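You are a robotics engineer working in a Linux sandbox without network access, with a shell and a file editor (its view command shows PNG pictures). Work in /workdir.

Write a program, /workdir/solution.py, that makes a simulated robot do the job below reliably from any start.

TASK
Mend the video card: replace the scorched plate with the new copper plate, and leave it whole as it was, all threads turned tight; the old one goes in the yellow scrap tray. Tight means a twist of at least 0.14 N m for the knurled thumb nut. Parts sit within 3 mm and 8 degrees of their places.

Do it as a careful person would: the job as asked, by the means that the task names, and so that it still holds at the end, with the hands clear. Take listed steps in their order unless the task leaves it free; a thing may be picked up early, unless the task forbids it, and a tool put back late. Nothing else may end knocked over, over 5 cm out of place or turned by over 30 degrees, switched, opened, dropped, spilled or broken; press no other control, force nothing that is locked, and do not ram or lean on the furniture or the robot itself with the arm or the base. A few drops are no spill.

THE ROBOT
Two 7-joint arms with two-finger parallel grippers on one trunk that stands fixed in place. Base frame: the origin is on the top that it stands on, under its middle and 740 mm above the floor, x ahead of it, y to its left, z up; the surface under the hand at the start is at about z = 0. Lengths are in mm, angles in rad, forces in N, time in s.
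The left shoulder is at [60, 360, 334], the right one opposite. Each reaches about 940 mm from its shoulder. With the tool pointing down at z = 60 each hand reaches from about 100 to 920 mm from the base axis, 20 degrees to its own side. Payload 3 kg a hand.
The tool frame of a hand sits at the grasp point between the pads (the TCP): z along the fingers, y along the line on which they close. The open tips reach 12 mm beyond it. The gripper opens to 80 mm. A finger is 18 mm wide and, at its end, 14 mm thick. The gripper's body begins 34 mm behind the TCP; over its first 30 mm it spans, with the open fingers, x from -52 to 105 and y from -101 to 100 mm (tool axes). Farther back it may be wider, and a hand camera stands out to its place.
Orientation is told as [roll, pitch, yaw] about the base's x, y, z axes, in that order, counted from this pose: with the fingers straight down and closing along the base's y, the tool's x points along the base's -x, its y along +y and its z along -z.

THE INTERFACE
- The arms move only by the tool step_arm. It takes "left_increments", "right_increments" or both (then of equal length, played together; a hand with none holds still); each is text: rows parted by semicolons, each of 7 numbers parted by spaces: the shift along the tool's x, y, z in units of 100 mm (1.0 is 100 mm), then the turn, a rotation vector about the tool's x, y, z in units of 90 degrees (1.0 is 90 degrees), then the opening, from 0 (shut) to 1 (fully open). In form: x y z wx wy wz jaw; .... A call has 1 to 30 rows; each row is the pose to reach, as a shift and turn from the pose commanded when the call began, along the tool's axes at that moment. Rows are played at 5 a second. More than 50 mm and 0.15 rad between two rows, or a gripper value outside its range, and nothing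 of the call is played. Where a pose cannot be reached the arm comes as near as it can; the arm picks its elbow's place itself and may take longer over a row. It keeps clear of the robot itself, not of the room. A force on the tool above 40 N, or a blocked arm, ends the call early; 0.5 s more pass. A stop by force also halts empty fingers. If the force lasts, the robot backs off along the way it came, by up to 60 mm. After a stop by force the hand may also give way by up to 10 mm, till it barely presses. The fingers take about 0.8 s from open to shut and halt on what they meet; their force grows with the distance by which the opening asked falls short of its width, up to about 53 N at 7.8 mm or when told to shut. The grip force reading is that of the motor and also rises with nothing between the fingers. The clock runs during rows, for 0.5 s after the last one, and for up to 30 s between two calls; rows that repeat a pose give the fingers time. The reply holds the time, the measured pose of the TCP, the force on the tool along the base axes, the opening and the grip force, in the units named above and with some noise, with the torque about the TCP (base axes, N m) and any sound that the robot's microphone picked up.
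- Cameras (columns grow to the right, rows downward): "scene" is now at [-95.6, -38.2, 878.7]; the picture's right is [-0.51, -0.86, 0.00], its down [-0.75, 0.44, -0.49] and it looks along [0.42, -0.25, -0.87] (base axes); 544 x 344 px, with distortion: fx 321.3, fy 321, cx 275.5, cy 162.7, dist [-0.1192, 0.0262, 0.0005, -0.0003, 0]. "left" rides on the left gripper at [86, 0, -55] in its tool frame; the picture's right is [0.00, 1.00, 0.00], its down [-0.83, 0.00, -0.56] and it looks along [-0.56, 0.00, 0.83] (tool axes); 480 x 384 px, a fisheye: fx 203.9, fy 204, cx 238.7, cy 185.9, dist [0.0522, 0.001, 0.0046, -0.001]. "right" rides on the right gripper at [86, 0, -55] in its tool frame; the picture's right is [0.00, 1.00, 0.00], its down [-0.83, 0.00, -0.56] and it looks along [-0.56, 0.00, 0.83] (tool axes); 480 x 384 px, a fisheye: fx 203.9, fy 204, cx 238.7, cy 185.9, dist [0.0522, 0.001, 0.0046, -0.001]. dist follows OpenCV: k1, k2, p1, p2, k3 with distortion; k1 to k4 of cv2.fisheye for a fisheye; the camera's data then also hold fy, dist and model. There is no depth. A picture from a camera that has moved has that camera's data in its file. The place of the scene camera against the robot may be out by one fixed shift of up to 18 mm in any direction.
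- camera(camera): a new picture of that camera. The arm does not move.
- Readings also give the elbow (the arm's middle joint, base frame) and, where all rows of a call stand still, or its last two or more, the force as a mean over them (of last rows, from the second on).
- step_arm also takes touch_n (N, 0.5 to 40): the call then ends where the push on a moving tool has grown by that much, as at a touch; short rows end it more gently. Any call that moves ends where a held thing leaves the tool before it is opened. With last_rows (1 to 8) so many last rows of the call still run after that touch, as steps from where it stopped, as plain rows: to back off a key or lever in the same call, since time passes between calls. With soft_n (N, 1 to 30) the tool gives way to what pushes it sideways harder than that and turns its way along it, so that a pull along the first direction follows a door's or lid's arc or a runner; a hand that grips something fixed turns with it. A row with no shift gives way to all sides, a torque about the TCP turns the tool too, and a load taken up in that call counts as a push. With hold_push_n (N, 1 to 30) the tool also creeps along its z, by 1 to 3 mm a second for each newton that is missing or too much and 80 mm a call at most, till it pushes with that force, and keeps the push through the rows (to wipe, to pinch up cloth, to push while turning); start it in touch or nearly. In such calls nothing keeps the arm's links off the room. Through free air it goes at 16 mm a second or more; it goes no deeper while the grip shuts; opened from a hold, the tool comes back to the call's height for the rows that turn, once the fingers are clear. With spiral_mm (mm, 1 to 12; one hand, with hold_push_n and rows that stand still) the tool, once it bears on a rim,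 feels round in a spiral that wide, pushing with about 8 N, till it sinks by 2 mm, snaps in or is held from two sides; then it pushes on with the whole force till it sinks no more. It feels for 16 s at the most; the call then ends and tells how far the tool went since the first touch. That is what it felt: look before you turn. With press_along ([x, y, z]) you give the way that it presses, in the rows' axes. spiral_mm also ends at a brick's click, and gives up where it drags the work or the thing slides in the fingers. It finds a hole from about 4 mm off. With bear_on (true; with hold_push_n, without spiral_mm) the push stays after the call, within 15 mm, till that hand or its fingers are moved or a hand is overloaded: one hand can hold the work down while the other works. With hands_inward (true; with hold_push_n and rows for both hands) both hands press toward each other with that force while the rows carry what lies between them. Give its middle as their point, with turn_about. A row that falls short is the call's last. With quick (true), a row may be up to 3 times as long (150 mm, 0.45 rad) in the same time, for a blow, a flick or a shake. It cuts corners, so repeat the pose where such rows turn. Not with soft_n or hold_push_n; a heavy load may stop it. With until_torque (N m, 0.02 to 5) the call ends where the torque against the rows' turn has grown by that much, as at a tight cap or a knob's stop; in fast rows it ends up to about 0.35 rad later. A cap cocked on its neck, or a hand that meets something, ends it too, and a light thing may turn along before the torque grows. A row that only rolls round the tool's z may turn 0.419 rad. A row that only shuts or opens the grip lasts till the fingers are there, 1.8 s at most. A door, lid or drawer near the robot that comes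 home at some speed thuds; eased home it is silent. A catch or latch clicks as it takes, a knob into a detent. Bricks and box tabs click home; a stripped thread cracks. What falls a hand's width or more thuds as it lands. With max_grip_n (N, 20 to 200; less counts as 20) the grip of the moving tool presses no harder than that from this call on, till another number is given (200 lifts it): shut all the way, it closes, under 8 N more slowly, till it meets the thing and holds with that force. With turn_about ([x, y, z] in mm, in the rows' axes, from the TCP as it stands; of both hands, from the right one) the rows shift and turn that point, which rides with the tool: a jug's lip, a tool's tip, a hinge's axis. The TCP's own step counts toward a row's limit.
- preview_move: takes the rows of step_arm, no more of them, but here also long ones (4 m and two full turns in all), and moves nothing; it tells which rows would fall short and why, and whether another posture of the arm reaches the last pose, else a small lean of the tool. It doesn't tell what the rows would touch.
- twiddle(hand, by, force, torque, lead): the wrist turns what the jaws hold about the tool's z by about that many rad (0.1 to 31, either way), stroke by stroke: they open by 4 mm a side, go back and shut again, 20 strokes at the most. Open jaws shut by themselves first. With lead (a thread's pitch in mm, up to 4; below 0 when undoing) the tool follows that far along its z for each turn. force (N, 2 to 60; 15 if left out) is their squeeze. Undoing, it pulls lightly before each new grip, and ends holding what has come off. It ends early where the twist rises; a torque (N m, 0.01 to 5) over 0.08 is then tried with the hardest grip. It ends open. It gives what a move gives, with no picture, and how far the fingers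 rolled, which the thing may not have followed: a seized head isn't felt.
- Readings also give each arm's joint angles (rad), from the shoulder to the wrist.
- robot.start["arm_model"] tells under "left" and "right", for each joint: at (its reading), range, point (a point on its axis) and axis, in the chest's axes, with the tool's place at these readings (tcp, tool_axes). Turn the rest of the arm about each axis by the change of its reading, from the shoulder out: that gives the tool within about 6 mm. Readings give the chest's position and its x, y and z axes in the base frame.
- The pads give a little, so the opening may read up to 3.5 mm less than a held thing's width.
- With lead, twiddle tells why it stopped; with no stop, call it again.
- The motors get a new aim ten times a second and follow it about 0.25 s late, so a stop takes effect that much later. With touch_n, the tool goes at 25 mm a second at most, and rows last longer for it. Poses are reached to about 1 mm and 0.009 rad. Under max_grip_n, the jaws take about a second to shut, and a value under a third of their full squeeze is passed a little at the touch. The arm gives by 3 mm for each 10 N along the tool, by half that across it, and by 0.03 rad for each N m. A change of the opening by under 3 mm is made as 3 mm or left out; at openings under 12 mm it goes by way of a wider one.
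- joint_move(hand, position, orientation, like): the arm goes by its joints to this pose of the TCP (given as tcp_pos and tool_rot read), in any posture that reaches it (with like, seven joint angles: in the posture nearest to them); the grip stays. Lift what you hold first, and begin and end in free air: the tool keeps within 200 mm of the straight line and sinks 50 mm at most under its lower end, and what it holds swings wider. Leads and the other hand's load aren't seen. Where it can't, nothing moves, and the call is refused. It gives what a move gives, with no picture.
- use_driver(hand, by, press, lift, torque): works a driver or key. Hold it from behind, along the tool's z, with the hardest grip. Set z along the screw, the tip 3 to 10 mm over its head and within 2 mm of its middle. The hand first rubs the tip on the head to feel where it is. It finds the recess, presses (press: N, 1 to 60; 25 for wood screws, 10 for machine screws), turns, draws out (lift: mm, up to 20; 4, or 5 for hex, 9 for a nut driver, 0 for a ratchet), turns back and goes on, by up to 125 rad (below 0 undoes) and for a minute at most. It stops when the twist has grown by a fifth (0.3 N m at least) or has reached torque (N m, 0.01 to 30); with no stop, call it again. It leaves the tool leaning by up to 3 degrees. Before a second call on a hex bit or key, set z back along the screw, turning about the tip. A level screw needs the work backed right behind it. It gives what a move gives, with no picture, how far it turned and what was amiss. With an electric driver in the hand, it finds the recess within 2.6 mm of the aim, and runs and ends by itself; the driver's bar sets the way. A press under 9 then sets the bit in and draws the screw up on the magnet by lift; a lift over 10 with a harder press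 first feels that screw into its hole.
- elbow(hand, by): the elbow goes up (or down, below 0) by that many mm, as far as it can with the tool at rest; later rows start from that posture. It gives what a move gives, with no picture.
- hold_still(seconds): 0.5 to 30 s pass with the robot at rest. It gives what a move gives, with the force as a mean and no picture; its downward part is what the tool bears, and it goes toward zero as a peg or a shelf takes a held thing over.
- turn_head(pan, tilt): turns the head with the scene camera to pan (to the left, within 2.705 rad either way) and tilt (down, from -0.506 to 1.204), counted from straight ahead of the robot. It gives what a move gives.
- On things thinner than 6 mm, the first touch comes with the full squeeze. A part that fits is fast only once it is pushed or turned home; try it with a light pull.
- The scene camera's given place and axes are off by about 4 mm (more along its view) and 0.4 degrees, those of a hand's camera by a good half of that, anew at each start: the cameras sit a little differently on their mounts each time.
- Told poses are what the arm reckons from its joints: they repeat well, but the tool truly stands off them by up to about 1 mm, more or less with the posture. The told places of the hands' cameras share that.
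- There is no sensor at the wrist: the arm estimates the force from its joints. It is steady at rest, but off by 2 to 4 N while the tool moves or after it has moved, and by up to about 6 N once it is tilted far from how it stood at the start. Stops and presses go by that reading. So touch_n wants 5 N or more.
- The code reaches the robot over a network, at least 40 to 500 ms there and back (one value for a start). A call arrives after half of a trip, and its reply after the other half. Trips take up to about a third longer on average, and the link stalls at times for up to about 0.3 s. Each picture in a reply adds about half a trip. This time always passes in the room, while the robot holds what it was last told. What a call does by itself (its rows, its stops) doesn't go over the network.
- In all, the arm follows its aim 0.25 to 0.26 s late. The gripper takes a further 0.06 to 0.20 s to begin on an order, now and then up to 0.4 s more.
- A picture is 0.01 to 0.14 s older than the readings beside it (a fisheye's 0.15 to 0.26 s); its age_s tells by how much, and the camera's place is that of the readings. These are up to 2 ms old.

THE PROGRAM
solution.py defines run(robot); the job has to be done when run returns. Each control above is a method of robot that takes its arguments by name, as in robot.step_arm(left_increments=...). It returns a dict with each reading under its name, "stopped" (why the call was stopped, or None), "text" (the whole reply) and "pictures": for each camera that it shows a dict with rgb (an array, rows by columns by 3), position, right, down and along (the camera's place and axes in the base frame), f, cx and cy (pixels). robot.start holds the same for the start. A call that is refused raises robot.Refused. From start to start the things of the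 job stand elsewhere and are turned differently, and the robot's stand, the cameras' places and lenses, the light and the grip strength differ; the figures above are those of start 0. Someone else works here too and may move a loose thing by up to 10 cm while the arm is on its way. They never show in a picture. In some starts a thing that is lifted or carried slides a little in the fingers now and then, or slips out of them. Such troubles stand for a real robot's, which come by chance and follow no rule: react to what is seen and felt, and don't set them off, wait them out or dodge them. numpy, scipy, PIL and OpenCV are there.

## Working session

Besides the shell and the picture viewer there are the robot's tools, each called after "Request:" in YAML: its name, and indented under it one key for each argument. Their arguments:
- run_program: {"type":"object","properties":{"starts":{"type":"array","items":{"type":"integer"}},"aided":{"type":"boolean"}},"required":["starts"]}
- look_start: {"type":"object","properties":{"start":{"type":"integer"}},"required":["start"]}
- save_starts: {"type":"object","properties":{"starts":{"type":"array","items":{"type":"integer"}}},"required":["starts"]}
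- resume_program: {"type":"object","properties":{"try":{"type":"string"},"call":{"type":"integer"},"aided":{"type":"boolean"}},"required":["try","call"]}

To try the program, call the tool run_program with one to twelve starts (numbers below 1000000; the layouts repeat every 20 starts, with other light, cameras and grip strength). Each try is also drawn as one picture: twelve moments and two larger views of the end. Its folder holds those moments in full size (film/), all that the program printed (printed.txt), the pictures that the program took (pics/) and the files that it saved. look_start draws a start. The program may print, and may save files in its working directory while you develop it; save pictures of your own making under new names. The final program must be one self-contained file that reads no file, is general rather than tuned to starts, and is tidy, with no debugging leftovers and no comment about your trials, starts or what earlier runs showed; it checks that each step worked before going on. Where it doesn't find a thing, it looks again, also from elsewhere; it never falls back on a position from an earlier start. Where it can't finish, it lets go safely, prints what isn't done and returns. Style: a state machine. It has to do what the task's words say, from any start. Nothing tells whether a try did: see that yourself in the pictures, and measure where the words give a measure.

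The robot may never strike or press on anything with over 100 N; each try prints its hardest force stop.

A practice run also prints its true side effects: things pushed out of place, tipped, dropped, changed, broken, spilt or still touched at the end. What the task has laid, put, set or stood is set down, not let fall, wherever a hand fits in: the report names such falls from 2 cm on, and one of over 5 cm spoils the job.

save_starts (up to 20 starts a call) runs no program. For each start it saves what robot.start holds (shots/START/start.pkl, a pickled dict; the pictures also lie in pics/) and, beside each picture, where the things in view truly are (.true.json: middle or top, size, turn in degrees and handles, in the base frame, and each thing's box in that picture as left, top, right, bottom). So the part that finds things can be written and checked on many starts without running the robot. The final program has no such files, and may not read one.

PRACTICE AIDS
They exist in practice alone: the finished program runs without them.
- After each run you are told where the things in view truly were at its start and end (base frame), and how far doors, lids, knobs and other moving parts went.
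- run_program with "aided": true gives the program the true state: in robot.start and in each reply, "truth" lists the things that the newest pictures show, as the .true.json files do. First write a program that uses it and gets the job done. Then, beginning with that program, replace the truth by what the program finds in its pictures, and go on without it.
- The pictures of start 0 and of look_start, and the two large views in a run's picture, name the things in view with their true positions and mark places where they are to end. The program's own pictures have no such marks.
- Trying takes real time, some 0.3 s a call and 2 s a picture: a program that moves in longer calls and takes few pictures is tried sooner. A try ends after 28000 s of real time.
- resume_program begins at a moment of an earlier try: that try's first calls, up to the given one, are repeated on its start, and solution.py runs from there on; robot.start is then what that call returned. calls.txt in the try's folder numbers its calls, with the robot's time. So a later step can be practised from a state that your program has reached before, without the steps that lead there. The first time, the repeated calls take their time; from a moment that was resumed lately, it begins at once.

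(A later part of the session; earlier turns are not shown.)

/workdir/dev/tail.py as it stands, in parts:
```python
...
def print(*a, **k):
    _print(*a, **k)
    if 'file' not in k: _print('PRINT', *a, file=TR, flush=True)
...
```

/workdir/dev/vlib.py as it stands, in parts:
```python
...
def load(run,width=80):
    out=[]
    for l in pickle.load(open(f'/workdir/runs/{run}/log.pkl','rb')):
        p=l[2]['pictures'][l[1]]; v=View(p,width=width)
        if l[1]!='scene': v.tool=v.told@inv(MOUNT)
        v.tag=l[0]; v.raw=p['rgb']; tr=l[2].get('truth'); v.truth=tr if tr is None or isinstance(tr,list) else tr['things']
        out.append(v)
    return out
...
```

Request:
run_program:
  starts: [211,191,193,194]
  aided: true

```text
start 211: the program ran to its end; ended at 1469 s after 641 calls; force stops 0; side effects: none; picture: runs/050_start211/film.png
truly, at the start (base frame, mm): copper plate middle [142.0, -541.0, 16.0], turned -72.0 degrees; card fan middle [245.0, -347.0, 42.0], turned -90.0 degrees; card fan middle [245.0, -413.0, 42.0], turned -90.0 degrees; fan shroud middle [245.0, -380.0, 37.0], turned -90.0 degrees; knurled thumb nut middle [245.0, -294.0, 64.0], turned -90.0 degrees; knurled thumb nut middle [245.0, -466.0, 64.0], turned -90.0 degrees; yellow scrap tray top [366.0, -668.0, 4.0], turned 90.0 degrees; video card leaflet middle [530.0, -334.0, 133.0], turned -79.0 degrees; keypad leaflet middle [559.0, 320.0, 133.0], turned -90.0 degrees; white keycap middle [339.0, 92.0, 6.0], turned -83.0 degrees; yellow keycap middle [341.0, 141.0, 6.0], turned -84.0 degrees; yellow scrap tray middle [366.0, -668.0, 12.0], turned -90.0 degrees; plate holder middle [154.0, -578.0, 7.0], turned -72.0 degrees
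truly, at the end (base frame, mm): wide heat sink middle [245.0, -380.0, 30.0], turned -90.0 degrees; card fan middle [245.0, -347.0, 42.0], turned -90.0 degrees; card fan middle [245.0, -412.0, 42.0], turned -90.0 degrees; fan shroud middle [244.0, -380.0, 37.0], turned -90.0 degrees; knurled thumb nut middle [245.0, -294.0, 64.0], turned 99.0 degrees; knurled thumb nut middle [245.0, -466.0, 64.0], turned 111.0 degrees; scorched plate middle [367.0, -667.0, 7.0], turned -45.0 degrees; yellow scrap tray top [366.0, -668.0, 4.0], turned 90.0 degrees
Trouble at "put the thumb nuts back": the second nut slipped out of the fingers.
The second nut is tight with 0.34 N m.
The first nut is tight with 0.35 N m.
The card is mended.
end t1468 calls 641

start 191: the program ran to its end; ended at 1368 s after 590 calls; force stops 0; side effects: none; picture: runs/050_start191/film.png
truly, at the start (base frame, mm): copper plate middle [142.0, -541.0, 16.0], turned -72.0 degrees; wide heat sink middle [245.0, -380.0, 30.0], turned -90.0 degrees; card fan middle [245.0, -347.0, 42.0], turned -90.0 degrees; card fan middle [245.0, -413.0, 42.0], turned -90.0 degrees; fan shroud middle [245.0, -380.0, 37.0], turned -90.0 degrees; knurled thumb nut middle [245.0, -294.0, 64.0], turned -90.0 degrees; knurled thumb nut middle [245.0, -466.0, 64.0], turned -90.0 degrees; yellow scrap tray top [366.0, -668.0, 4.0], turned 90.0 degrees; plate holder middle [154.0, -578.0, 7.0], turned -72.0 degrees; keypad leaflet middle [559.0, 320.0, 133.0], turned -90.0 degrees; white keycap middle [339.0, 92.0, 6.0], turned -83.0 degrees; video card leaflet middle [530.0, -334.0, 133.0], turned -79.0 degrees; yellow keycap middle [341.0, 141.0, 6.0], turned -84.0 degrees; teal keycap middle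 [339.0, 194.0, 6.0], turned -77.0 degrees; red keycap middle [285.0, 89.0, 6.0], turned -94.0 degrees; orange keycap middle [287.0, 142.0, 6.0], turned -4.0 degrees
truly, at the end (base frame, mm): wide heat sink middle [245.0, -379.0, 30.0], turned -90.0 degrees; card fan middle [245.0, -347.0, 42.0], turned -90.0 degrees; card fan middle [245.0, -412.0, 42.0], turned -90.0 degrees; fan shroud middle [245.0, -381.0, 37.0], turned -90.0 degrees; knurled thumb nut middle [245.0, -294.0, 64.0], turned -88.0 degrees; knurled thumb nut middle [245.0, -466.0, 64.0], turned 122.0 degrees; scorched plate middle [367.0, -668.0, 7.0], turned -43.0 degrees; yellow scrap tray top [366.0, -668.0, 4.0], turned 90.0 degrees
The second nut is tight with 0.23 N m.
The first nut is tight with 0.32 N m.
The card is mended.
end t1368 calls 590

start 193: the program ran to its end; ended at 1400 s after 709 calls; force stops 0; side effects: none; picture: runs/050_start193/film.png
truly, at the start (base frame, mm): copper plate middle [145.0, -585.0, 16.0], turned -118.0 degrees; wide heat sink middle [245.0, -380.0, 30.0], turned -90.0 degrees; card fan middle [245.0, -347.0, 42.0], turned -90.0 degrees; card fan middle [245.0, -413.0, 42.0], turned -90.0 degrees; fan shroud middle [245.0, -380.0, 37.0], turned -90.0 degrees; knurled thumb nut middle [245.0, -294.0, 64.0], turned -90.0 degrees; knurled thumb nut middle [245.0, -466.0, 64.0], turned -90.0 degrees; yellow scrap tray top [366.0, -668.0, 4.0], turned 90.0 degrees; plate holder middle [127.0, -620.0, 7.0], turned -118.0 degrees; video card leaflet middle [442.0, -350.0, 133.0], turned -76.0 degrees; white keycap middle [339.0, 92.0, 6.0], turned -83.0 degrees; red keycap middle [285.0, 89.0, 6.0], turned -94.0 degrees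; yellow keycap middle [341.0, 141.0, 6.0], turned -84.0 degrees
truly, at the end (base frame, mm): wide heat sink middle [244.0, -379.0, 30.0], turned -90.0 degrees; card fan middle [244.0, -347.0, 42.0], turned -90.0 degrees; card fan middle [244.0, -412.0, 42.0], turned -90.0 degrees; fan shroud middle [244.0, -381.0, 37.0], turned -90.0 degrees; knurled thumb nut middle [245.0, -294.0, 64.0], turned -164.0 degrees; knurled thumb nut middle [245.0, -466.0, 64.0], turned -145.0 degrees; scorched plate middle [365.0, -669.0, 7.0], turned 135.0 degrees; yellow scrap tray top [366.0, -668.0, 4.0], turned 90.0 degrees
Trouble at "take the shroud and the heat sink off": the shroud slipped out of the fingers.
Trouble at "put the scorched plate in the tray": the scorched plate slipped out of the fingers.
The second nut is tight with 0.34 N m.
The first nut is tight with 0.44 N m.
The card is mended.
end t1400 calls 709

start 194: the program ran to its end; ended at 1507 s after 626 calls; force stops 0; side effects: none; picture: runs/050_start194/film.png
truly, at the start (base frame, mm): copper plate middle [145.0, -593.0, 16.0], turned -66.0 degrees; wide heat sink middle [245.0, -380.0, 30.0], turned -90.0 degrees; card fan middle [245.0, -347.0, 42.0], turned -90.0 degrees; card fan middle [245.0, -413.0, 42.0], turned -90.0 degrees; fan shroud middle [245.0, -380.0, 37.0], turned -90.0 degrees; knurled thumb nut middle [245.0, -294.0, 64.0], turned -90.0 degrees; knurled thumb nut middle [245.0, -466.0, 64.0], turned -90.0 degrees; yellow scrap tray top [366.0, -668.0, 4.0], turned 90.0 degrees; video card leaflet middle [528.0, -292.0, 133.0], turned -73.0 degrees; white keycap middle [339.0, 92.0, 6.0], turned -83.0 degrees; yellow keycap middle [341.0, 141.0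, 6.0], turned -84.0 degrees; red keycap middle [285.0, 89.0, 6.0], turned -94.0 degrees; orange keycap middle [287.0, 142.0, 6.0], turned -4.0 degrees; teal keycap middle [339.0, 194.0, 6.0], turned -77.0 degrees; yellow scrap tray middle [366.0, -668.0, 12.0], turned -90.0 degrees; green keycap middle [235.0, 90.0, 6.0], turned -4.0 degrees
truly, at the end (base frame, mm): wide heat sink middle [245.0, -379.0, 30.0], turned -90.0 degrees; card fan middle [246.0, -346.0, 42.0], turned -90.0 degrees; card fan middle [245.0, -412.0, 42.0], turned -90.0 degrees; fan shroud middle [245.0, -380.0, 37.0], turned -90.0 degrees; knurled thumb nut middle [245.0, -294.0, 64.0], turned -124.0 degrees; knurled thumb nut middle [245.0, -466.0, 64.0], turned 89.0 degrees; scorched plate middle [368.0, -670.0, 7.0], turned -90.0 degrees; yellow scrap tray top [366.0, -668.0, 4.0], turned 90.0 degrees
Trouble at "fit the copper plate": the copper plate slid in the fingers.
The second nut is tight with 0.29 N m.
The first nut is tight with 0.28 N m.
The card is mended.
end t1507 calls 626
```

```bash
cd /workdir && python3 - <<'E'
import json,glob,os
d='runs/049_start211/'
calls=[l.split() for l in open(d+'calls.txt')]
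cams=[c for c in calls if c[3]=='camera']
fs=sorted(glob.glob(d+'pics/*.json'),key=lambda f:int(os.path.basename(f).split('_')[0]))
fs=[f for f in fs if not os.path.basename(f).startswith('000')]
print(len(cams),len(fs))
for c,f in zip(cams,fs):
    n=int(os.path.basename(f).split('_')[0])
    if n in (479,513,519,522,532,541,607,619,627,750,753,760,768,778,781,787,795,806,809,814,822,1085,1088,1099): print(n,c, json.load(open(f))['position'], json.load(open(f))['along'])
E
sed -n '575,615p' runs/049_start211/calls.txt | tr '\n' ';'; echo; grep -n "SEAT_COOLER heat" -A60 runs/050_start211/trace.txt | cut -c1-260 | tail -45
```

```text
184 184
479 ['425', '872.3', 's', 'camera'] [254.7, -384.2, 209.4] [-0.0229, -0.0005, -0.9997]
513 ['457', '937.6', 's', 'camera'] [251.9, -787.4, 142.0] [-0.252, 0.1416, -0.9573]
519 ['463', '948.4', 's', 'camera'] [251.5, -787.7, 134.0] [-0.2502, 0.148, -0.9568]
522 ['466', '954.3', 's', 'camera'] [242.4, -351.6, 172.2] [0.0011, -0.294, -0.9558]
532 ['476', '972.9', 's', 'camera'] [241.1, -367.1, 189.3] [0.0096, -0.1467, -0.9892]
541 ['484', '990.7', 's', 'camera'] [106.2, -743.3, 189.1] [-0.2904, 0.1694, -0.9418]
607 ['548', '1144.7', 's', 'camera'] [153.5, -694.7, 135.7] [-0.2694, 0.1656, -0.9487]
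619 ['559', '1168.9', 's', 'camera'] [243.3, -352.1, 171.4] [-0.0001, -0.2966, -0.955]
627 ['567', '1191.2', 's', 'camera'] [76.3, -752.4, 192.8] [-0.1462, 0.2547, -0.9559]
750 ['687', '1408.8', 's', 'camera'] [75.6, -754.8, 133.8] [-0.1518, 0.2518, -0.9558]
753 ['690', '1414.9', 's', 'camera'] [242.6, -350.9, 172.1] [0.0008, -0.2954, -0.9554]
760 ['697', '1432.5', 's', 'camera'] [243.0, -352.9, 175.1] [0.0082, -0.2664, -0.9638]
768 ['704', '1448.4', 's', 'camera'] [163.2, -756.4, 191.8] [-0.258, 0.1497, -0.9545]
778 ['714', '1463.9', 's', 'camera'] [160.7, -755.7, 133.4] [-0.2529, 0.1473, -0.9562]
781 ['717', '1469.7', 's', 'camera'] [242.3, -351.9, 171.9] [-0.0003, -0.2925, -0.9563]
787 ['723', '1483.7', 's', 'camera'] [240.6, -366.5, 189.5] [0.0111, -0.15, -0.9886]
795 ['731', '1500.7', 's', 'camera'] [256.2, -788.2, 189.4] [-0.2877, 0.1704, -0.9424]
806 ['742', '1517.5', 's', 'camera'] [252.3, -788.4, 133.8] [-0.255, 0.1484, -0.9555]
809 ['745', '1523.3', 's', 'camera'] [243.4, -352.6, 172.3] [0.0004, -0.2935, -0.9559]
814 ['749', '1527.3', 's', 'camera'] [243.0, -356.3, 174.6] [0.0016, -0.244, -0.9698]
822 ['757', '1543.3', 's', 'camera'] [241.0, -372.2, 191.4] [0.0113, -0.0986, -0.9951]
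1085 ['1014', '2200.5', 's', 'camera'] [125.2, -727.8, 133.1] [-0.2667, 0.1325, -0.9546]
1088 ['1017', '2206.3', 's', 'camera'] [243.1, -351.1, 171.6] [-0.0011, -0.2954, -0.9554]
1099 ['1027', '2243.6', 's', 'camera'] [244.8, -353.3, 173.0] [-0.0037, -0.2853, -0.9584]
575 1202.8 s step_arm;576 1203.0 s camera;577 1205.7 s joint_move;578 1207.0 s step_arm;579 1207.1 s camera;580 1210.0 s joint_move;581 1211.3 s step_arm;582 1211.4 s camera;583 1238.9 s joint_move;584 1239.0 s preview_move;585 1241.0 s step_arm;586 1241.2 s camera;587 1244.0 s joint_move;588 1245.2 s step_arm;589 1245.4 s camera;590 1248.1 s joint_move;591 1249.4 s step_arm;592 1249.5 s camera;593 1252.3 s joint_move;594 1253.5 s step_arm;595 1253.7 s camera;596 1263.3 s joint_move;597 1263.4 s preview_move;598 1264.7 s step_arm;599 1264.8 s camera;600 1267.6 s joint_move;601 1268.8 s step_arm;602 1269.0 s camera;603 1271.8 s joint_move;604 1274.4 s joint_move;605 1275.7 s step_arm;606 1275.8 s camera;607 1278.6 s joint_move;608 1279.8 s step_arm;609 1280.0 s camera;610 1289.8 s joint_move;611 1291.8 s joint_move;612 1292.0 s preview_move;613 1293.7 s step_arm;614 1293.8 s camera;615 1294.8 s step_arm;
356-   #307 t677 r rows13 {'touch_n': 7} [347.8, -422.8, 17.5] [0.002, 0.201, -1.58] F [0.7, -0.5, 1.2] Mz 0.24 w 67.9 [-0.49  0.51 -0.02  2.46 -2.52 -0.32 -2.67]  
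357-   #308 t679 r rows3 {'max_grip_n': 20} [347.8, -422.8, 17.5] [0.002, 0.201, -1.58] F [-0.1, -0.4, 2.2] Mz 0.21 w 58.0 [-0.49  0.51 -0.02  2.46 -2.52 -0.32 -2.67]  
358-   #309 t681 r rows3 {'max_grip_n': 200} [347.8, -422.9, 17.5] [0.002, 0.201, -1.58] F [0.4, -0.7, 4.3] Mz 0.12 w 57.7 [-0.49  0.51 -0.02  2.46 -2.52 -0.32 -2.67]  
359-   #310 t683 r rows9 {'touch_n': 14, 'max_grip_n': 200} [347.4, -423.0, 55.6] [0.002, 0.197, -1.579] F [1.3, -0.6, -1.9] Mz -0.24 w 57.7 [-0.39  0.4  -0.1   2.48 -2.58 -0.41 -2.58]  
360-   #311 picture 32 sink [348.0, -380.0, 48.0] y-91.0 t0; fan [348.0, -346.0, 60.0] y-91.0 t0; fan [347.0, -412.0, 60.0] y-91.0 t0; shroud [184.0, -125.0, 15.0] y-31.0 t0
361-  fit SINK 1 [ 346.64 -380.58   66.5    -0.1    -0.22  -90.95] q0.93 moved [-0.17 -1.1   0.57 -0.04  0.02 -0.46]
362-  slide 0.64 [ 43.45   0.    -1.86   0.   168.48   0.  ]
363-  plans 5 0.1s [-0.39  0.4  -0.1   2.48 -2.58 -0.41 -2.58] slack 3.9
364-   #313 t686 r rows11  [243.6, -423.2, 93.3] [0.0, 0.197, -1.571] F [0.8, -1.3, -1.1] Mz 0.06 w 57.7 [-0.52  0.13 -0.17  2.8  -2.67 -0.39 -2.72]  
365-   #314 picture 33 sink [244.0, -380.0, 86.0] y-90.0 t0; fan [244.0, -347.0, 98.0] y-90.0 t0; fan [243.0, -413.0, 98.0] y-90.0 t0; shroud [184.0, -125.0, 15.0] y-31.0 t0
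366-  fit SINK 1 [ 242.71 -380.85  104.57   -0.12   -0.09  -90.42] q0.93 moved [-0.1  -0.9   0.94 -0.02  0.09 -0.41]
367-  slide 1.10 [ 43.45   0.    -1.86   0.   168.48   0.  ]
368-   #315 t688 r rows3 {'touch_n': 7, 'max_grip_n': 200} [243.7, -423.3, 86.7] [0.002, 0.197, -1.571] F [0.8, -0.6, -1.1] Mz 0.23 w 57.7 [-0.54  0.15 -0.16  2.8  -2.63 -0.37 -2.76]  
369-   #316 t689 r rows3  [243.8, -423.2, 86.7] [-0.004, 0.203, -1.573] F [0.7, 0.4, -1.2] Mz 0.19 w 57.7 [-0.54  0.15 -0.16  2.79 -2.63 -0.37 -2.76]  
370-   #317 t692 r rows8 {'touch_n': 5.0} [244.5, -423.2, 75.2] [-0.004, 0.203, -1.571] F [1.2, 0.4, 0.4] Mz 0.27 w 57.7 [-0.58  0.2  -0.14  2.79 -2.58 -0.34 -2.84]  
371-   #318 t694 r rows9 {'touch_n': 5.0} [244.2, -423.4, 51.8] [-0.002, 0.203, -1.571] F [1.2, 0.8, -0.4] Mz 0.14 w 57.7 [-0.71  0.28 -0.05  2.79 -2.48 -0.26 -2.98]  stopped in row 9 (right hand): the force on the tool changed by as much as was asked; the com
372-   #319 t714 r rows3 {'hold_push_n': 5.0, 'spiral_mm': 3.0} [245.6, -422.5, 37.6] [0.0, 0.217, -1.56] F [-2.8, -0.8, 4.9] Mz -0.63 w 57.7 [-0.82  0.35  0.04  2.78 -2.46 -0.22 -3.04]  the right tool went since the first touch: [1.3, 0.3, 0.1]
373-   #320 t715 r rows3  [245.6, -422.5, 37.6] [0.0, 0.215, -1.56] F [-3.9, -3.2, 4.5] Mz -0.5 w 57.7 [-0.81  0.35  0.04  2.78 -2.46 -0.22 -3.04]  
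374-   #321 t716 r rows3  [246.0, -422.3, 37.5] [0.0, 0.216, -1.573] F [-0.7, -0.2, 4.9] Mz -0.06 w 57.7 [-0.82  0.35  0.04  2.78 -2.45 -0.22 -3.04]  
375-   #322 t717 r rows3  [246.0, -422.4, 37.5] [0.0, 0.216, -1.571] F [-1.3, -1.8, 6.9] Mz -0.08 w 57.7 [-0.82  0.35  0.04  2.78 -2.45 -0.22 -3.04]  
376-   #323 t718 r rows3 {'touch_n': 5.0} [246.0, -422.4, 37.6] [0.0, 0.215, -1.571] F [-0.3, 0.5, -2.3] Mz -0.15 w 57.7 [-0.82  0.34  0.04  2.78 -2.45 -0.22 -3.04]  stopped in row 3 (right hand): the force on the tool changed by as much as was asked; the comm
377-  insert True over 0.69 [-0.51  2.08  0.69 -0.    0.8   0.1 ]
378-   #324 t720 r rows3  [245.9, -422.4, 37.7] [0.004, 0.206, -1.571] F [-1.0, 0.2, -0.4] Mz -0.23 w 79.8 [-0.83  0.34  0.05  2.79 -2.45 -0.21 -3.04]  
379-   #325 t723 r rows10  [282.4, -434.0, 115.1] [0.004, 0.206, -1.571] F [0.3, 0.9, -0.6] Mz -0.15 w 79.8 [-0.45  0.13 -0.16  2.67 -2.73 -0.5  -2.56]  
380-   #326 picture 34 sink [246.0, -380.0, 30.0] y-90.0 t0; fan [246.0, -347.0, 42.0] y-90.0 t0; fan [246.0, -413.0, 42.0] y-90.0 t0; shroud [184.0, -125.0, 15.0] y-31.0 t0
381-  fit SINK 1 [ 244.89 -380.9    48.      0.     -0.    -90.05] q0.86 moved [ 0.04  0.96  0.    0.   -0.    0.07]
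382-== SEAT_COOLER shroud right t723
383-  plans 35 1.0s [ 0.35  0.2   0.27  2.57 -2.78 -0.51 -2.33] slack 5.7
384-   #327 t726 r joint_move  [321.8, -307.7, 111.4] [0.051, 0.19, -1.176] F [0.1, 0.0, 1.3] Mz 0.15 w 79.8 [-0.15  0.16  0.07  2.62 -2.71 -0.45 -2.43] dev 0.04 
385-   #328 t728 r joint_move  [287.8, -161.6, 111.6] [0.101, 0.197, -0.784] F [1.3, -0.3, 1.2] Mz -0.14 w 79.8 [ 0.17  0.19  0.28  2.55 -2.71 -0.41 -2.3 ] dev 0.06 
386-   #329 t728 r joint_move  [227.0, -152.0, 115.4] [-0.001, 0.249, -0.534] F [0.2, 0.2, 2.5] Mz 0.06 w 79.8 [ 0.28  0.21  0.34  2.57 -2.81 -0.51 -2.29] dev 0.07 
387-   #331 t730 r rows5  [227.6, -152.3, 64.6] [-0.001, 0.251, -0.536] F [0.6, -0.3, 3.1] Mz 0.19 w 79.8 [ 0.41  0.36  0.16  2.56 -2.68 -0.39 -2.48]  
388-   #332 picture 35 sink [246.0, -380.0, 30.0] y-90.0 t0; fan [246.0, -347.0, 42.0] y-90.0 t0; fan [246.0, -413.0, 42.0] y-90.0 t0; shroud [184.0, -125.0, 15.0] y-31.0 t0
389-  fit SHROUD 1 [ 183.02 -125.96   29.      0.     -0.    -30.59] q0.97 moved [ 0.22  0.14  0.    0.   -0.    0.03]
390-   #333 t732 r rows1  [228.2, -152.3, 52.3] [-0.001, 0.251, -0.536] F [-0.9, -1.5, 2.6] Mz 0.19 w 79.8 [ 0.4   0.4   0.17  2.55 -2.68 -0.36 -2.5 ]  
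391-   #334 t734 r rows8 {'touch_n': 7} [227.8, -152.2, 32.0] [-0.001, 0.251, -0.536] F [0.1, 0.2, 0.5] Mz 0.18 w 79.8 [ 0.42  0.46  0.12  2.54 -2.58 -0.31 -2.62]  
392-   #335 t736 r rows3 {'max_grip_n': 20} [227.8, -152.2, 31.9] [-0.001, 0.251, -0.536] F [0.1, 0.2, 0.5] Mz 0.18 w 57.7 [ 0.41  0.46  0.12  2.54 -2.58 -0.31 -2.62]  
393-   #336 t738 r rows3 {'max_grip_n': 200} [227.9, -152.1, 31.9] [-0.001, 0.251, -0.536] F [0.0, 0.3, 1.0] Mz 0.18 w 57.4 [ 0.41  0.46  0.13  2.54 -2.58 -0.31 -2.62]  
394-   #337 t740 r rows9 {'touch_n': 14, 'max_grip_n': 200} [227.7, -152.7, 70.3] [-0.001, 0.251, -0.536] F [-0.2, -0.1, -0.1] Mz -0.02 w 57.4 [ 0.53  0.33  0.02  2.58 -2.58 -0.41 -2.59]  
395-   #338 picture 36 sink [246.0, -380.0, 30.0] y-90.0 t0; fan [246.0, -347.0, 42.0] y-90.0 t0; fan [246.0, -413.0, 42.0] y-90.0 t0; shroud [183.0, -126.0, 53.0] y-31.0 t0
396-  fit SHROUD 1 [ 182.27 -126.74   67.72   -0.     -0.08  -31.  ] q1.00 moved [-0.39 -0.87  0.32  0.07 -0.08 -0.31]
397-  slide 0.57 [ 49.58   0.    15.71   0.   165.62   0.  ]
398-  plans 2 0.1s [ 0.53  0.33  0.02  2.58 -2.58 -0.41 -2.59] slack 9.0
399-   #340 t745 r rows21  [243.9, -432.9, 108.3] [0.002, 0.253, -1.574] F [0.2, -0.9, 0.3] Mz 0.0 w 57.4 [-0.25  0.13 -0.53  2.78 -2.6  -0.49 -2.85]  
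400-   #341 picture 37 sink [246.0, -380.0, 30.0] y-90.0 t0; fan [246.0, -347.0, 42.0] y-90.0 t0; fan [246.0, -413.0, 42.0] y-90.0 t0; shroud [244.0, -381.0, 91.0] y-90.0 t0
```

```bash
cd /workdir && sed -n '463,477p' runs/049_start211/calls.txt | tr '\n' ';'; echo; sed -n '548,568p' runs/049_start211/calls.txt | tr '\n' ';'; echo; sed -n '686,724p' runs/049_start211/calls.txt | tr '\n' ';'; echo; sed -n '742,758p' runs/049_start211/calls.txt | tr '\n' ';'; echo; sed -n '1014,1028p' runs/049_start211/calls.txt | tr '\n' ';'
cat > solution.py <<'E'
def run(robot):
    s = robot.start
    print(s['text'][:1500])
    r = robot.camera(camera='right')
    T = r.get('truth') or []
    for t in (T if isinstance(T, list) else T['things']):
        if any(w in t['name'] for w in ('sink', 'fan', 'copper')): print({k: v for k, v in t.items() if k in ('name', 'centre', 'yaw', 'tilt')})
E
```

```text
463 948.4 s camera;464 948.8 s preview_move;465 954.1 s step_arm;466 954.3 s camera;467 955.6 s step_arm;468 956.9 s step_arm;469 958.2 s step_arm;470 959.4 s step_arm;471 960.7 s step_arm;472 961.9 s step_arm;473 963.7 s step_arm;474 970.1 s step_arm;475 972.8 s step_arm;476 972.9 s camera;477 974.4 s step_arm;
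548 1144.7 s camera;549 1146.5 s step_arm;550 1155.1 s joint_move;551 1156.7 s joint_move;552 1158.2 s joint_move;553 1161.1 s joint_move;554 1163.3 s joint_move;555 1165.5 s joint_move;556 1166.6 s joint_move;557 1166.8 s preview_move;558 1168.8 s step_arm;559 1168.9 s camera;560 1171.4 s step_arm;561 1172.8 s preview_move;562 1178.5 s step_arm;563 1181.0 s step_arm;564 1186.5 s step_arm;565 1188.0 s step_arm;566 1191.0 s step_arm;567 1191.2 s camera;568 1193.2 s joint_move;
686 1408.6 s step_arm;687 1408.8 s camera;688 1409.1 s preview_move;689 1414.8 s step_arm;690 1414.9 s camera;691 1416.3 s step_arm;692 1417.6 s step_arm;693 1418.8 s step_arm;694 1420.4 s step_arm;695 1429.1 s step_arm;696 1432.3 s step_arm;697 1432.5 s camera;698 1433.7 s preview_move;699 1438.9 s step_arm;700 1441.4 s step_arm;701 1443.7 s step_arm;702 1445.2 s step_arm;703 1448.2 s step_arm;704 1448.4 s camera;705 1451.2 s joint_move;706 1451.4 s preview_move;707 1453.1 s step_arm;708 1453.2 s camera;709 1454.2 s step_arm;710 1457.4 s step_arm;711 1460.1 s step_arm;712 1461.3 s step_arm;713 1463.8 s step_arm;714 1463.9 s camera;715 1464.3 s preview_move;716 1469.5 s step_arm;717 1469.7 s camera;718 1471.0 s step_arm;719 1472.3 s step_arm;720 1473.9 s step_arm;721 1480.9 s step_arm;722 1483.5 s step_arm;723 1483.7 s camera;724 1485.1 s step_arm;
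742 1517.5 s camera;743 1517.9 s preview_move;744 1523.1 s step_arm;745 1523.3 s camera;746 1524.8 s step_arm;747 1525.1 s preview_move;748 1527.2 s step_arm;749 1527.3 s camera;750 1528.7 s step_arm;751 1529.9 s step_arm;752 1531.2 s step_arm;753 1532.5 s step_arm;754 1534.0 s step_arm;755 1540.5 s step_arm;756 1543.1 s step_arm;757 1543.3 s camera;758 1544.6 s step_arm;
1014 2200.5 s camera;1015 2200.9 s preview_move;1016 2206.1 s step_arm;1017 2206.3 s camera;1018 2207.6 s step_arm;1019 2208.9 s step_arm;1020 2210.2 s step_arm;1021 2211.5 s step_arm;1022 2212.8 s step_arm;1023 2214.0 s step_arm;1024 2215.7 s step_arm;1025 2240.3 s step_arm;1026 2243.4 s step_arm;1027 2243.6 s camera;1028 2244.6 s preview_move;
```

Request:
resume_program:
  try: "049_start211"
  call: 473
  aided: true

```text
start 211: the program ran to its end; ended at 963 s after 1 calls; force stops 0; side effects: gpu sink is still touched; picture: runs/051_start211/film.png
truly, at the start (base frame, mm): copper plate middle [142.0, -541.0, 16.0], turned -72.0 degrees; card fan middle [245.0, -347.0, 42.0], turned -90.0 degrees; card fan middle [245.0, -413.0, 42.0], turned -90.0 degrees; fan shroud middle [245.0, -380.0, 37.0], turned -90.0 degrees; knurled thumb nut middle [245.0, -294.0, 64.0], turned -90.0 degrees; knurled thumb nut middle [245.0, -466.0, 64.0], turned -90.0 degrees; yellow scrap tray top [366.0, -668.0, 4.0], turned 90.0 degrees; video card leaflet middle [530.0, -334.0, 133.0], turned -79.0 degrees; keypad leaflet middle [559.0, 320.0, 133.0], turned -90.0 degrees; white keycap middle [339.0, 92.0, 6.0], turned -83.0 degrees; yellow keycap middle [341.0, 141.0, 6.0], turned -84.0 degrees; yellow scrap tray middle [366.0, -668.0, 12.0], turned -90.0 degrees; plate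 holder middle [154.0, -578.0, 7.0], turned -72.0 degrees
truly, at the end (base frame, mm): copper plate middle [245.0, -380.0, 17.0], turned -90.0 degrees; wide heat sink middle [244.0, -379.0, 72.0], turned -89.0 degrees; card fan middle [243.0, -347.0, 86.0], turned -89.0 degrees; card fan middle [244.0, -413.0, 82.0], turned -89.0 degrees; fan shroud middle [183.0, -125.0, 15.0], turned -30.0 degrees; knurled thumb nut middle [324.0, -428.0, 9.0], turned -19.0 degrees; knurled thumb nut middle [258.0, -576.0, 12.0], turned -75.0 degrees; plate holder middle [154.0, -578.0, 7.0], turned -72.0 degrees; yellow scrap tray middle [366.0, -668.0, 12.0], turned -90.0 degrees; video card leaflet middle [530.0, -334.0, 133.0], turned -79.0 degrees
clock: 963.0
left_tcp_pos: [213.9, 755.7, 446.1]
left_tool_rot: [-0.297, 0.283, 0.359]
left_force: [-2.1, -0.4, -0.1]
left_moment: [-0.03, -0.55, 0.19]
left_grip_width: 80.0
left_grip_force: 0.1
left_joint angles: [-1.173, -0.154, -0.024, 1.906, -0.005, 1.798, -0.794]
left_elbow: [70.9, 390.9, 659.0]
right_tcp_pos: [244.1, -416.9, 77.9]
right_tool_rot: [0.002, 0.3, -1.566]
right_force: [1.0, -1.0, 0.9]
right_moment: [0.36, 0.33, -0.03]
right_grip_width: 57.7
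right_grip_force: 44.3
right_joint angles: [1.356, -0.635, -1.742, 2.827, 2.285, -0.468, -1.14]
right_elbow: [97.0, -572.1, 580.0]
right joints allow a turn about the tool's z of: [0.0, -0.873]
chest position: [0.0, 0.2, 334.1]
chest axes: [[1.0, 0.0, 0.0], [0.0, 1.0, 0.0], [0.0, 0.0, 1.0]]
head pan, tilt: [-1.121, 0.862]
stopped in row 8 (right hand): the force on the tool changed by as much as was asked; the commanded pose now lies on the row's line, as far along as the tool got
{'name': 'wide heat sink', 'centre': [244.0, -380.0, 72.0], 'yaw': -89.0, 'tilt': 3}
{'name': 'card fan', 'centre': [243.0, -347.0, 85.0], 'yaw': -89.0, 'tilt': 3}
{'name': 'card fan', 'centre': [244.0, -413.0, 82.0], 'yaw': -89.0, 'tilt': 3}
{'name': 'fan shroud', 'centre': [183.0, -125.0, 15.0], 'yaw': -30.0, 'tilt': 0}
```

Request:
resume_program:
  try: "049_start211"
  call: 474
  aided: true

```text
start 211: the program ran to its end; ended at 970 s after 1 calls; force stops 0; side effects: gpu sink is still touched; picture: runs/052_start211/film.png
truly, at the start (base frame, mm): copper plate middle [142.0, -541.0, 16.0], turned -72.0 degrees; card fan middle [245.0, -347.0, 42.0], turned -90.0 degrees; card fan middle [245.0, -413.0, 42.0], turned -90.0 degrees; fan shroud middle [245.0, -380.0, 37.0], turned -90.0 degrees; knurled thumb nut middle [245.0, -294.0, 64.0], turned -90.0 degrees; knurled thumb nut middle [245.0, -466.0, 64.0], turned -90.0 degrees; yellow scrap tray top [366.0, -668.0, 4.0], turned 90.0 degrees; video card leaflet middle [530.0, -334.0, 133.0], turned -79.0 degrees; keypad leaflet middle [559.0, 320.0, 133.0], turned -90.0 degrees; white keycap middle [339.0, 92.0, 6.0], turned -83.0 degrees; yellow keycap middle [341.0, 141.0, 6.0], turned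 -84.0 degrees; yellow scrap tray middle [366.0, -668.0, 12.0], turned -90.0 degrees; plate holder middle [154.0, -578.0, 7.0], turned -72.0 degrees
truly, at the end (base frame, mm): copper plate middle [245.0, -380.0, 17.0], turned -90.0 degrees; wide heat sink middle [242.0, -384.0, 55.0], turned -88.0 degrees; card fan middle [241.0, -355.0, 74.0], turned -88.0 degrees; card fan middle [243.0, -419.0, 58.0], turned -88.0 degrees; fan shroud middle [183.0, -125.0, 15.0], turned -30.0 degrees; knurled thumb nut middle [324.0, -428.0, 9.0], turned -19.0 degrees; scorched plate middle [367.0, -669.0, 7.0], turned -90.0 degrees; yellow scrap tray top [366.0, -668.0, 4.0], turned 90.0 degrees; plate holder middle [154.0, -578.0, 7.0], turned -72.0 degrees; yellow scrap tray middle [366.0, -668.0, 12.0], turned -90.0 degrees; video card leaflet middle [530.0, -334.0, 133.0], turned -79.0 degrees
clock: 969.8
left_tcp_pos: [213.9, 755.7, 446.1]
left_tool_rot: [-0.297, 0.283, 0.359]
left_force: [-0.7, -0.9, 1.4]
left_mean force: [-1.12, 0.01, -0.21]
left_moment: [-0.09, -0.43, 0.17]
left_grip_width: 80.0
left_grip_force: 0.0
left_joint angles: [-1.171, -0.154, -0.024, 1.906, -0.005, 1.798, -0.794]
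left_elbow: [70.8, 391.0, 659.0]
right_tcp_pos: [243.3, -421.2, 54.0]
right_tool_rot: [0.011, 0.44, -1.539]
right_force: [0.1, -0.9, -1.9]
right_mean force: [-0.1, -2.19, 1.05]
right_moment: [0.2, 0.18, -0.13]
right_grip_width: 57.7
right_grip_force: 43.8
right_joint angles: [1.342, -0.857, -1.904, 2.752, 2.197, -0.55, -1.262]
right_elbow: [77.9, -628.1, 519.8]
right joints allow a turn about the tool's z of: [4.014, -0.698]
the right tool went since the first touch: [-1.0, -4.4, -23.1]
chest position: [0.0, 0.2, 334.1]
chest axes: [[1.0, 0.0001, 0.0], [-0.0001, 1.0, 0.0001], [0.0, -0.0001, 1.0]]
head pan, tilt: [-1.121, 0.862]
stopped in row 3 (right hand): it sank and bears again, or is held from two sides; the commanded pose is now the measured one
{'name': 'copper plate', 'centre': [245.0, -380.0, 17.0], 'yaw': -90.0, 'tilt': 0}
{'name': 'wide heat sink', 'centre': [242.0, -384.0, 55.0], 'yaw': -88.0, 'tilt': 14}
{'name': 'card fan', 'centre': [241.0, -355.0, 74.0], 'yaw': -88.0, 'tilt': 14}
{'name': 'card fan', 'centre': [243.0, -419.0, 59.0], 'yaw': -88.0, 'tilt': 14}
{'name': 'fan shroud', 'centre': [183.0, -125.0, 15.0], 'yaw': -30.0, 'tilt': 0}
```

```bash
cd /workdir && cat src/50_vision.py | sed -n '1,275p'
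```

```text
# ----------------------------------------------------------------------------- seeing

HAND_CAMERA = np.array([86.0, 0.0, -55.0])


class View:
    """A picture with its camera's model. A hand's view also knows the tool's pose and the opening.

    Its value is the brightness as a multiple of the picture's usual one.
    """

    def __init__(self, picture, lens_shift=np.zeros(6), tool=None, width=80.0, white=np.ones(3)):
        self.told = level(*picture['position'])
        axes = np.array([picture['right'], picture['down'], picture['along']], float).T
        self.told[:3, :3] = Rotation.from_matrix(axes).as_matrix()
        self.focal = np.array([picture['f'], picture.get('fy', picture['f'])], float)
        self.centre = np.array([picture['cx'], picture['cy']], float)
        self.dist = np.array(picture['dist'], float)
        self.fisheye = picture['model'] == 'fisheye'
        self.tool, self.width = tool, width
        self.rgb = cv2.GaussianBlur(np.asarray(picture['rgb'] / white, np.float32), (0, 0), 0.7)
        self.hue, self.saturation, value = cv2.split(cv2.cvtColor(self.rgb, cv2.COLOR_RGB2HSV))
        self.value = value / np.median(value[value > 25])
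        self.correct(lens_shift)

    def correct(self, lens_shift):
        self.camera = self.told @ pose(lens_shift[:3], lens_shift[3:])
        self.eye = self.camera[:3, 3]

    def bend(self, radius):
        """The lens's factor on an angle from the axis (fisheye) or on its tangent."""
        terms = self.dist if self.fisheye else self.dist[[0, 1, 4]]
        return 1 + sum(k * radius ** (2 * i + 2) for i, k in enumerate(terms))

    def project(self, points):
        local = (np.asarray(points, float) - self.eye) @ self.camera[:3, :3]
        sideways = norm(local[..., :2], axis=-1, keepdims=True) + 1e-9
        angle = np.arctan2(sideways, local[..., 2:])
        radius = angle if self.fisheye else np.tan(np.minimum(angle, 1.0))
        return local[..., :2] / sideways * radius * self.bend(radius) * self.focal + self.centre

    def on_plane(self, pixels, z):
        flat = (np.asarray(pixels, float) - self.centre) / self.focal
        radius = bent = norm(flat, axis=-1, keepdims=True) + 1e-9
        for _ in range(10):
            radius = bent / self.bend(radius)
        angle = radius if self.fisheye else np.arctan(radius)
        ray = np.concatenate([flat / bent * np.sin(angle), np.cos(angle)], -1) @ self.camera[:3, :3].T
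        return self.eye + ray * (self.eye[2] - z) / np.maximum(-ray[..., 2:], 0.02)

    def shows(self, points):
        """Which points lie in the picture and are not hidden by the camera's own hand."""
        pixels = self.project(points)
        shown = ((pixels > 3) & (pixels < np.array(self.rgb.shape[1::-1]) - 4)).all(-1)
        if self.tool is None:
            return shown
        shown &= norm(pixels - self.centre, axis=-1) < 228
        ray = carry(inv(self.tool), points) - HAND_CAMERA
        shown &= ray[..., 2] > -0.37 * ray[..., 0]
        for x in (11, 0, -11):
            share = (x - HAND_CAMERA[0]) / np.minimum(ray[..., 0], -1e-6)
            y, z = np.abs(share * ray[..., 1]) - self.width / 2, HAND_CAMERA[2] + share * ray[..., 2]
            shown &= ~((share < 1.05) & (z < 15) & (y > -3) & (y < 26 - 0.6 * z))
        return shown

    def sample(self, image, pixels):
        grid = np.asarray(pixels, np.float32).reshape(-1, 2)
        rows = np.resize(grid, (len(grid) // 1024 + 1, 1024, 2))
        values = cv2.remap(np.asarray(image, np.float32), rows, None, cv2.INTER_LINEAR, borderMode=cv2.BORDER_REPLICATE)
        return values.reshape(-1, *image.shape[2:])[:len(grid)].reshape(np.shape(pixels)[:-1] + image.shape[2:])


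def white_of(picture):
    """A hand camera's colour cast, from the white body of the hand at the bottom of its picture."""
    body = np.median(picture['rgb'][-40:-10, 150:330].reshape(-1, 3), 0) + 1.0
    return body / body.mean()


def colour_at(views, colour, points):
    """For each view and point: 1 where it has the colour, 0 where not, nan where it isn't shown."""
    return np.array([np.where(view.shows(points), view.sample(colour(view), view.project(points)), np.nan)
                     for view in views])


def mean_of(values, axis=None, least=1):
    """The mean of what is known, and 0 where too little is."""
    known = np.isfinite(values).sum(axis)
    return np.where(known >= least, np.nansum(values, axis) / np.maximum(known, 1), 0.0)


def hue_within(view, middle, spread):
    return np.abs(wrap(view.hue - middle, 360)) < spread


def red(view):
    return hue_within(view, 2, 12) & (view.saturation > 0.36) & (view.value > 0.3)


def copper(view):
    return hue_within(view, 23, 8) & (view.saturation > 0.46) & (view.value > 0.55)


def brown(view):
    return hue_within(view, 22, 18) & (view.saturation > 0.15) & (view.value < 0.95)


def yellow(view):
    return hue_within(view, 42, 9) & (view.saturation > 0.6) & (view.value > 0.3)


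def blue(view):
    return hue_within(view, 204, 20) & (view.saturation > 0.28) & (view.value > 0.2)


def deep_blue(view):
    return hue_within(view, 219, 14) & (view.saturation > 0.36) & (view.value > 0.3)


def wood(view):
    return hue_within(view, 39, 9) & (np.abs(view.saturation - 0.44) < 0.16) & (view.value > 0.6)


def pink(view):
    return hue_within(view, 337, 27) & (np.abs(view.saturation - 0.2) < 0.1) & (view.value > 0.6)


def bare(view):
    return blue(view) | wood(view)


def pale(view):
    return (view.saturation < 0.22) & (view.value > 0.6)


def paper(view):
    return (view.saturation < 0.27) * np.clip(view.value / 0.7, 0, 1) ** 2


def redness(view):
    return view.rgb[..., 0] - view.rgb[..., 1]


def warmth(view):
    return view.rgb[..., 0] - view.rgb[..., 2]


def yellowness(view):
    return (view.rgb[..., 0] + view.rgb[..., 1]) / 2 - 2 * view.rgb[..., 2]


def whiteness(view):
    return view.rgb.min(-1)


def darkness(view):
    return -view.rgb.max(-1)


def any_colour(view):
    return view.rgb


def rectangle(length, width, spacing):
    """Points round a rectangle, its corners left out, with their outward normals."""
    rim = []
    for normal, reach, span in (((1, 0), length, width), ((-1, 0), length, width),
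                                ((0, 1), width, length), ((0, -1), width, length)):
        for along in np.linspace(-span / 2, span / 2, round(span / spacing) + 2)[1:-1]:
            rim.append((normal[0] * reach / 2 + normal[1] * along, normal[1] * reach / 2 + normal[0] * along, *normal))
    return np.array(rim)


def circle(x, radius, count, outward=1):
    angles = (np.arange(count) + 0.5) * 2 * math.pi / count
    cos, sin = np.cos(angles), np.sin(angles)
    return np.stack([x + radius * cos, radius * sin, outward * cos, outward * sin], -1)


def wall(rim, top, foot):
    """Rows (x, y, normal x, normal y, top, foot) of an upright wall; facing the camera, it ends at its foot."""
    return np.column_stack([rim, np.tile([top, foot], (len(rim), 1))])


def walls_outline(walls, face):
    """The outline of a thing made of upright walls under a top of some size.

    An outline is a function of where the eye is. It gives points (nan if hidden), outward normals and tangents.
    """
    normals = np.column_stack([walls[:, 2:4], np.zeros(len(walls))])

    def outline(eye):
        facing = ((eye[:2] - walls[:, :2]) * walls[:, 2:4]).sum(-1) > 0
        points = np.column_stack([walls[:, :2], np.where(facing, walls[:, 5], walls[:, 4])])
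        at_top = points + (eye - points) * (points[:, 2:] / (points[:, 2:] - eye[2]))
        points[(points[:, 2] < 0) & (np.abs(at_top[:, :2]) < np.array(face) / 2).all(-1)] = np.nan
        return points, normals, np.cross(normals, (0, 0, 1))

    return outline


def outline_seen(kind, place, view):
    """The points, normals and tangents of what a view shows of a thing's outline; None if that is too little."""
    points, normals, tangents = kind.outline(carry(inv(place), view.eye))
    shown = view.shows(carry(place, np.nan_to_num(points))) & ~np.isnan(points[:, 2])
    return (points[shown], normals[shown], tangents[shown]) if shown.mean() >= 0.2 else None


def find_edges(view, image, place, points, normals, tangents, reach):
    """Where a grey image falls off across an outline, or a coloured one changes: pixels, normals and strengths."""
    pixels = view.project(carry(place, points))
    along = view.project(carry(place, points + 0.1 * tangents)) - pixels
    across = along[:, ::-1] * (1, -1) / (norm(along, axis=-1, keepdims=True) + 1e-9)
    outward = view.project(carry(place, points + 0.1 * normals)) - pixels
    across *= np.where((across * outward).sum(-1, keepdims=True) < 0, -1, 1)
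    width = np.clip(reach * view.focal[0] / norm(carry(place, points) - view.eye, axis=-1), 2, 30)[:, None]
    steps = np.arange(-math.ceil(width.max()) - 1.5, math.ceil(width.max()) + 2, 0.5)
    line = pixels[:, None] + steps[:, None] * across[:, None]
    profile = sum(view.sample(image, line + side * across[:, None, ::-1] * (1, -1)) for side in (-1, 0, 1)) / 3
    fall, steps = profile[:, :-4] - profile[:, 4:], steps[2:-2]
    if fall.ndim == 3:
        fall = norm(fall, axis=-1) / 2
    best = np.clip((fall * np.exp(-(steps / width) ** 2 / 2) * (np.abs(steps) <= width)).argmax(1), 1, len(steps) - 2)
    before, peak, after = (fall[np.arange(len(best)), best + i] for i in (-1, 0, 1))
    offset = steps[best] + 0.5 * np.clip((after - before) / np.maximum(4 * peak - 2 * before - 2 * after, 1e-3), -1, 1)
    return pixels + offset[:, None] * across, across, peak


KNOWN_PLACE = (3, 3, 2, 0.004, 0.004, 0.01)
LYING_FLAT = (30, 30, 1e-3, 1e-5, 1e-5, 0.5)
LEVEL_ANYWHERE = (30, 30, 30, 1e-5, 1e-5, 0.5)
ANY_POSE = (30, 30, 30, 0.3, 0.3, 0.5)
LENS_SPREAD = (3, 3, 3, 0.001, 0.001, 0.001)


def fit_outline(views, kind, channel, start, spread=LYING_FLAT, reach=8.0, frame=None, calibrate=False):
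    """Moves a thing's outline onto the edges in views. Gives its pose and the share of it that lies on edges.

    The spread tells how freely it shifts and turns, in its own frame or in the given one.
    With calibrate, the views' camera is corrected as well, and the correction is given third.
    """
    images = [channel(view) for view in views]
    spread = np.array(tuple(spread) + (LENS_SPREAD if calibrate else ()), float)
    change, frame = np.zeros(len(spread)), start if frame is None else frame

    def placed(values):
        for view in views if calibrate else ():
            view.correct(values[6:])
        return frame @ pose(values[:3], values[3:6]) @ inv(frame) @ start

    def misses(values):
        moved = placed(values)
        return np.concatenate([((view.project(carry(moved, points)) - pixels) * across).sum(-1)
                               for view, points, pixels, across, _ in found])

    for window in (reach, reach, reach / 2, reach / 4, 1.0, 0.7):
        place, found = placed(change), []
        for view, image in zip(views, images):
            seen = outline_seen(kind, place, view)
            if seen is not None:
                found.append((view, seen[0], *find_edges(view, image, place, *seen, window)))
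        if not found:
            return place, 0.0, change[6:]
        strength = np.concatenate([item[4] for item in found])
        trust = np.clip(strength / max(12.0, 0.6 * np.median(strength)), 0, 1) ** 2
        miss = misses(change)
        slope = np.stack([misses(change + 1e-4 * unit) - miss for unit in np.eye(len(change))], -1) / 1e-4 * spread
        step = np.zeros(len(change))
        for scale in np.geomspace(max(0.6, window), 0.6, 6):
            weight = trust / (1 + ((miss + slope @ step) / scale) ** 2) ** 2 / scale ** 2
            weighted = slope.T * weight
            step = -np.linalg.solve(weighted @ slope + np.eye(len(step)), weighted @ miss + change / spread)
        change = change + step * spread
    scales = [view.focal[0] / norm(carry(place, points) - view.eye, axis=-1) for view, points, *_ in found]
    on_edges = (np.abs(misses(change)) < np.maximum(1.0, 0.35 * np.concatenate(scales))) & (trust > 0.2)
    return placed(change), float(on_edges.mean()), change[6:]
```

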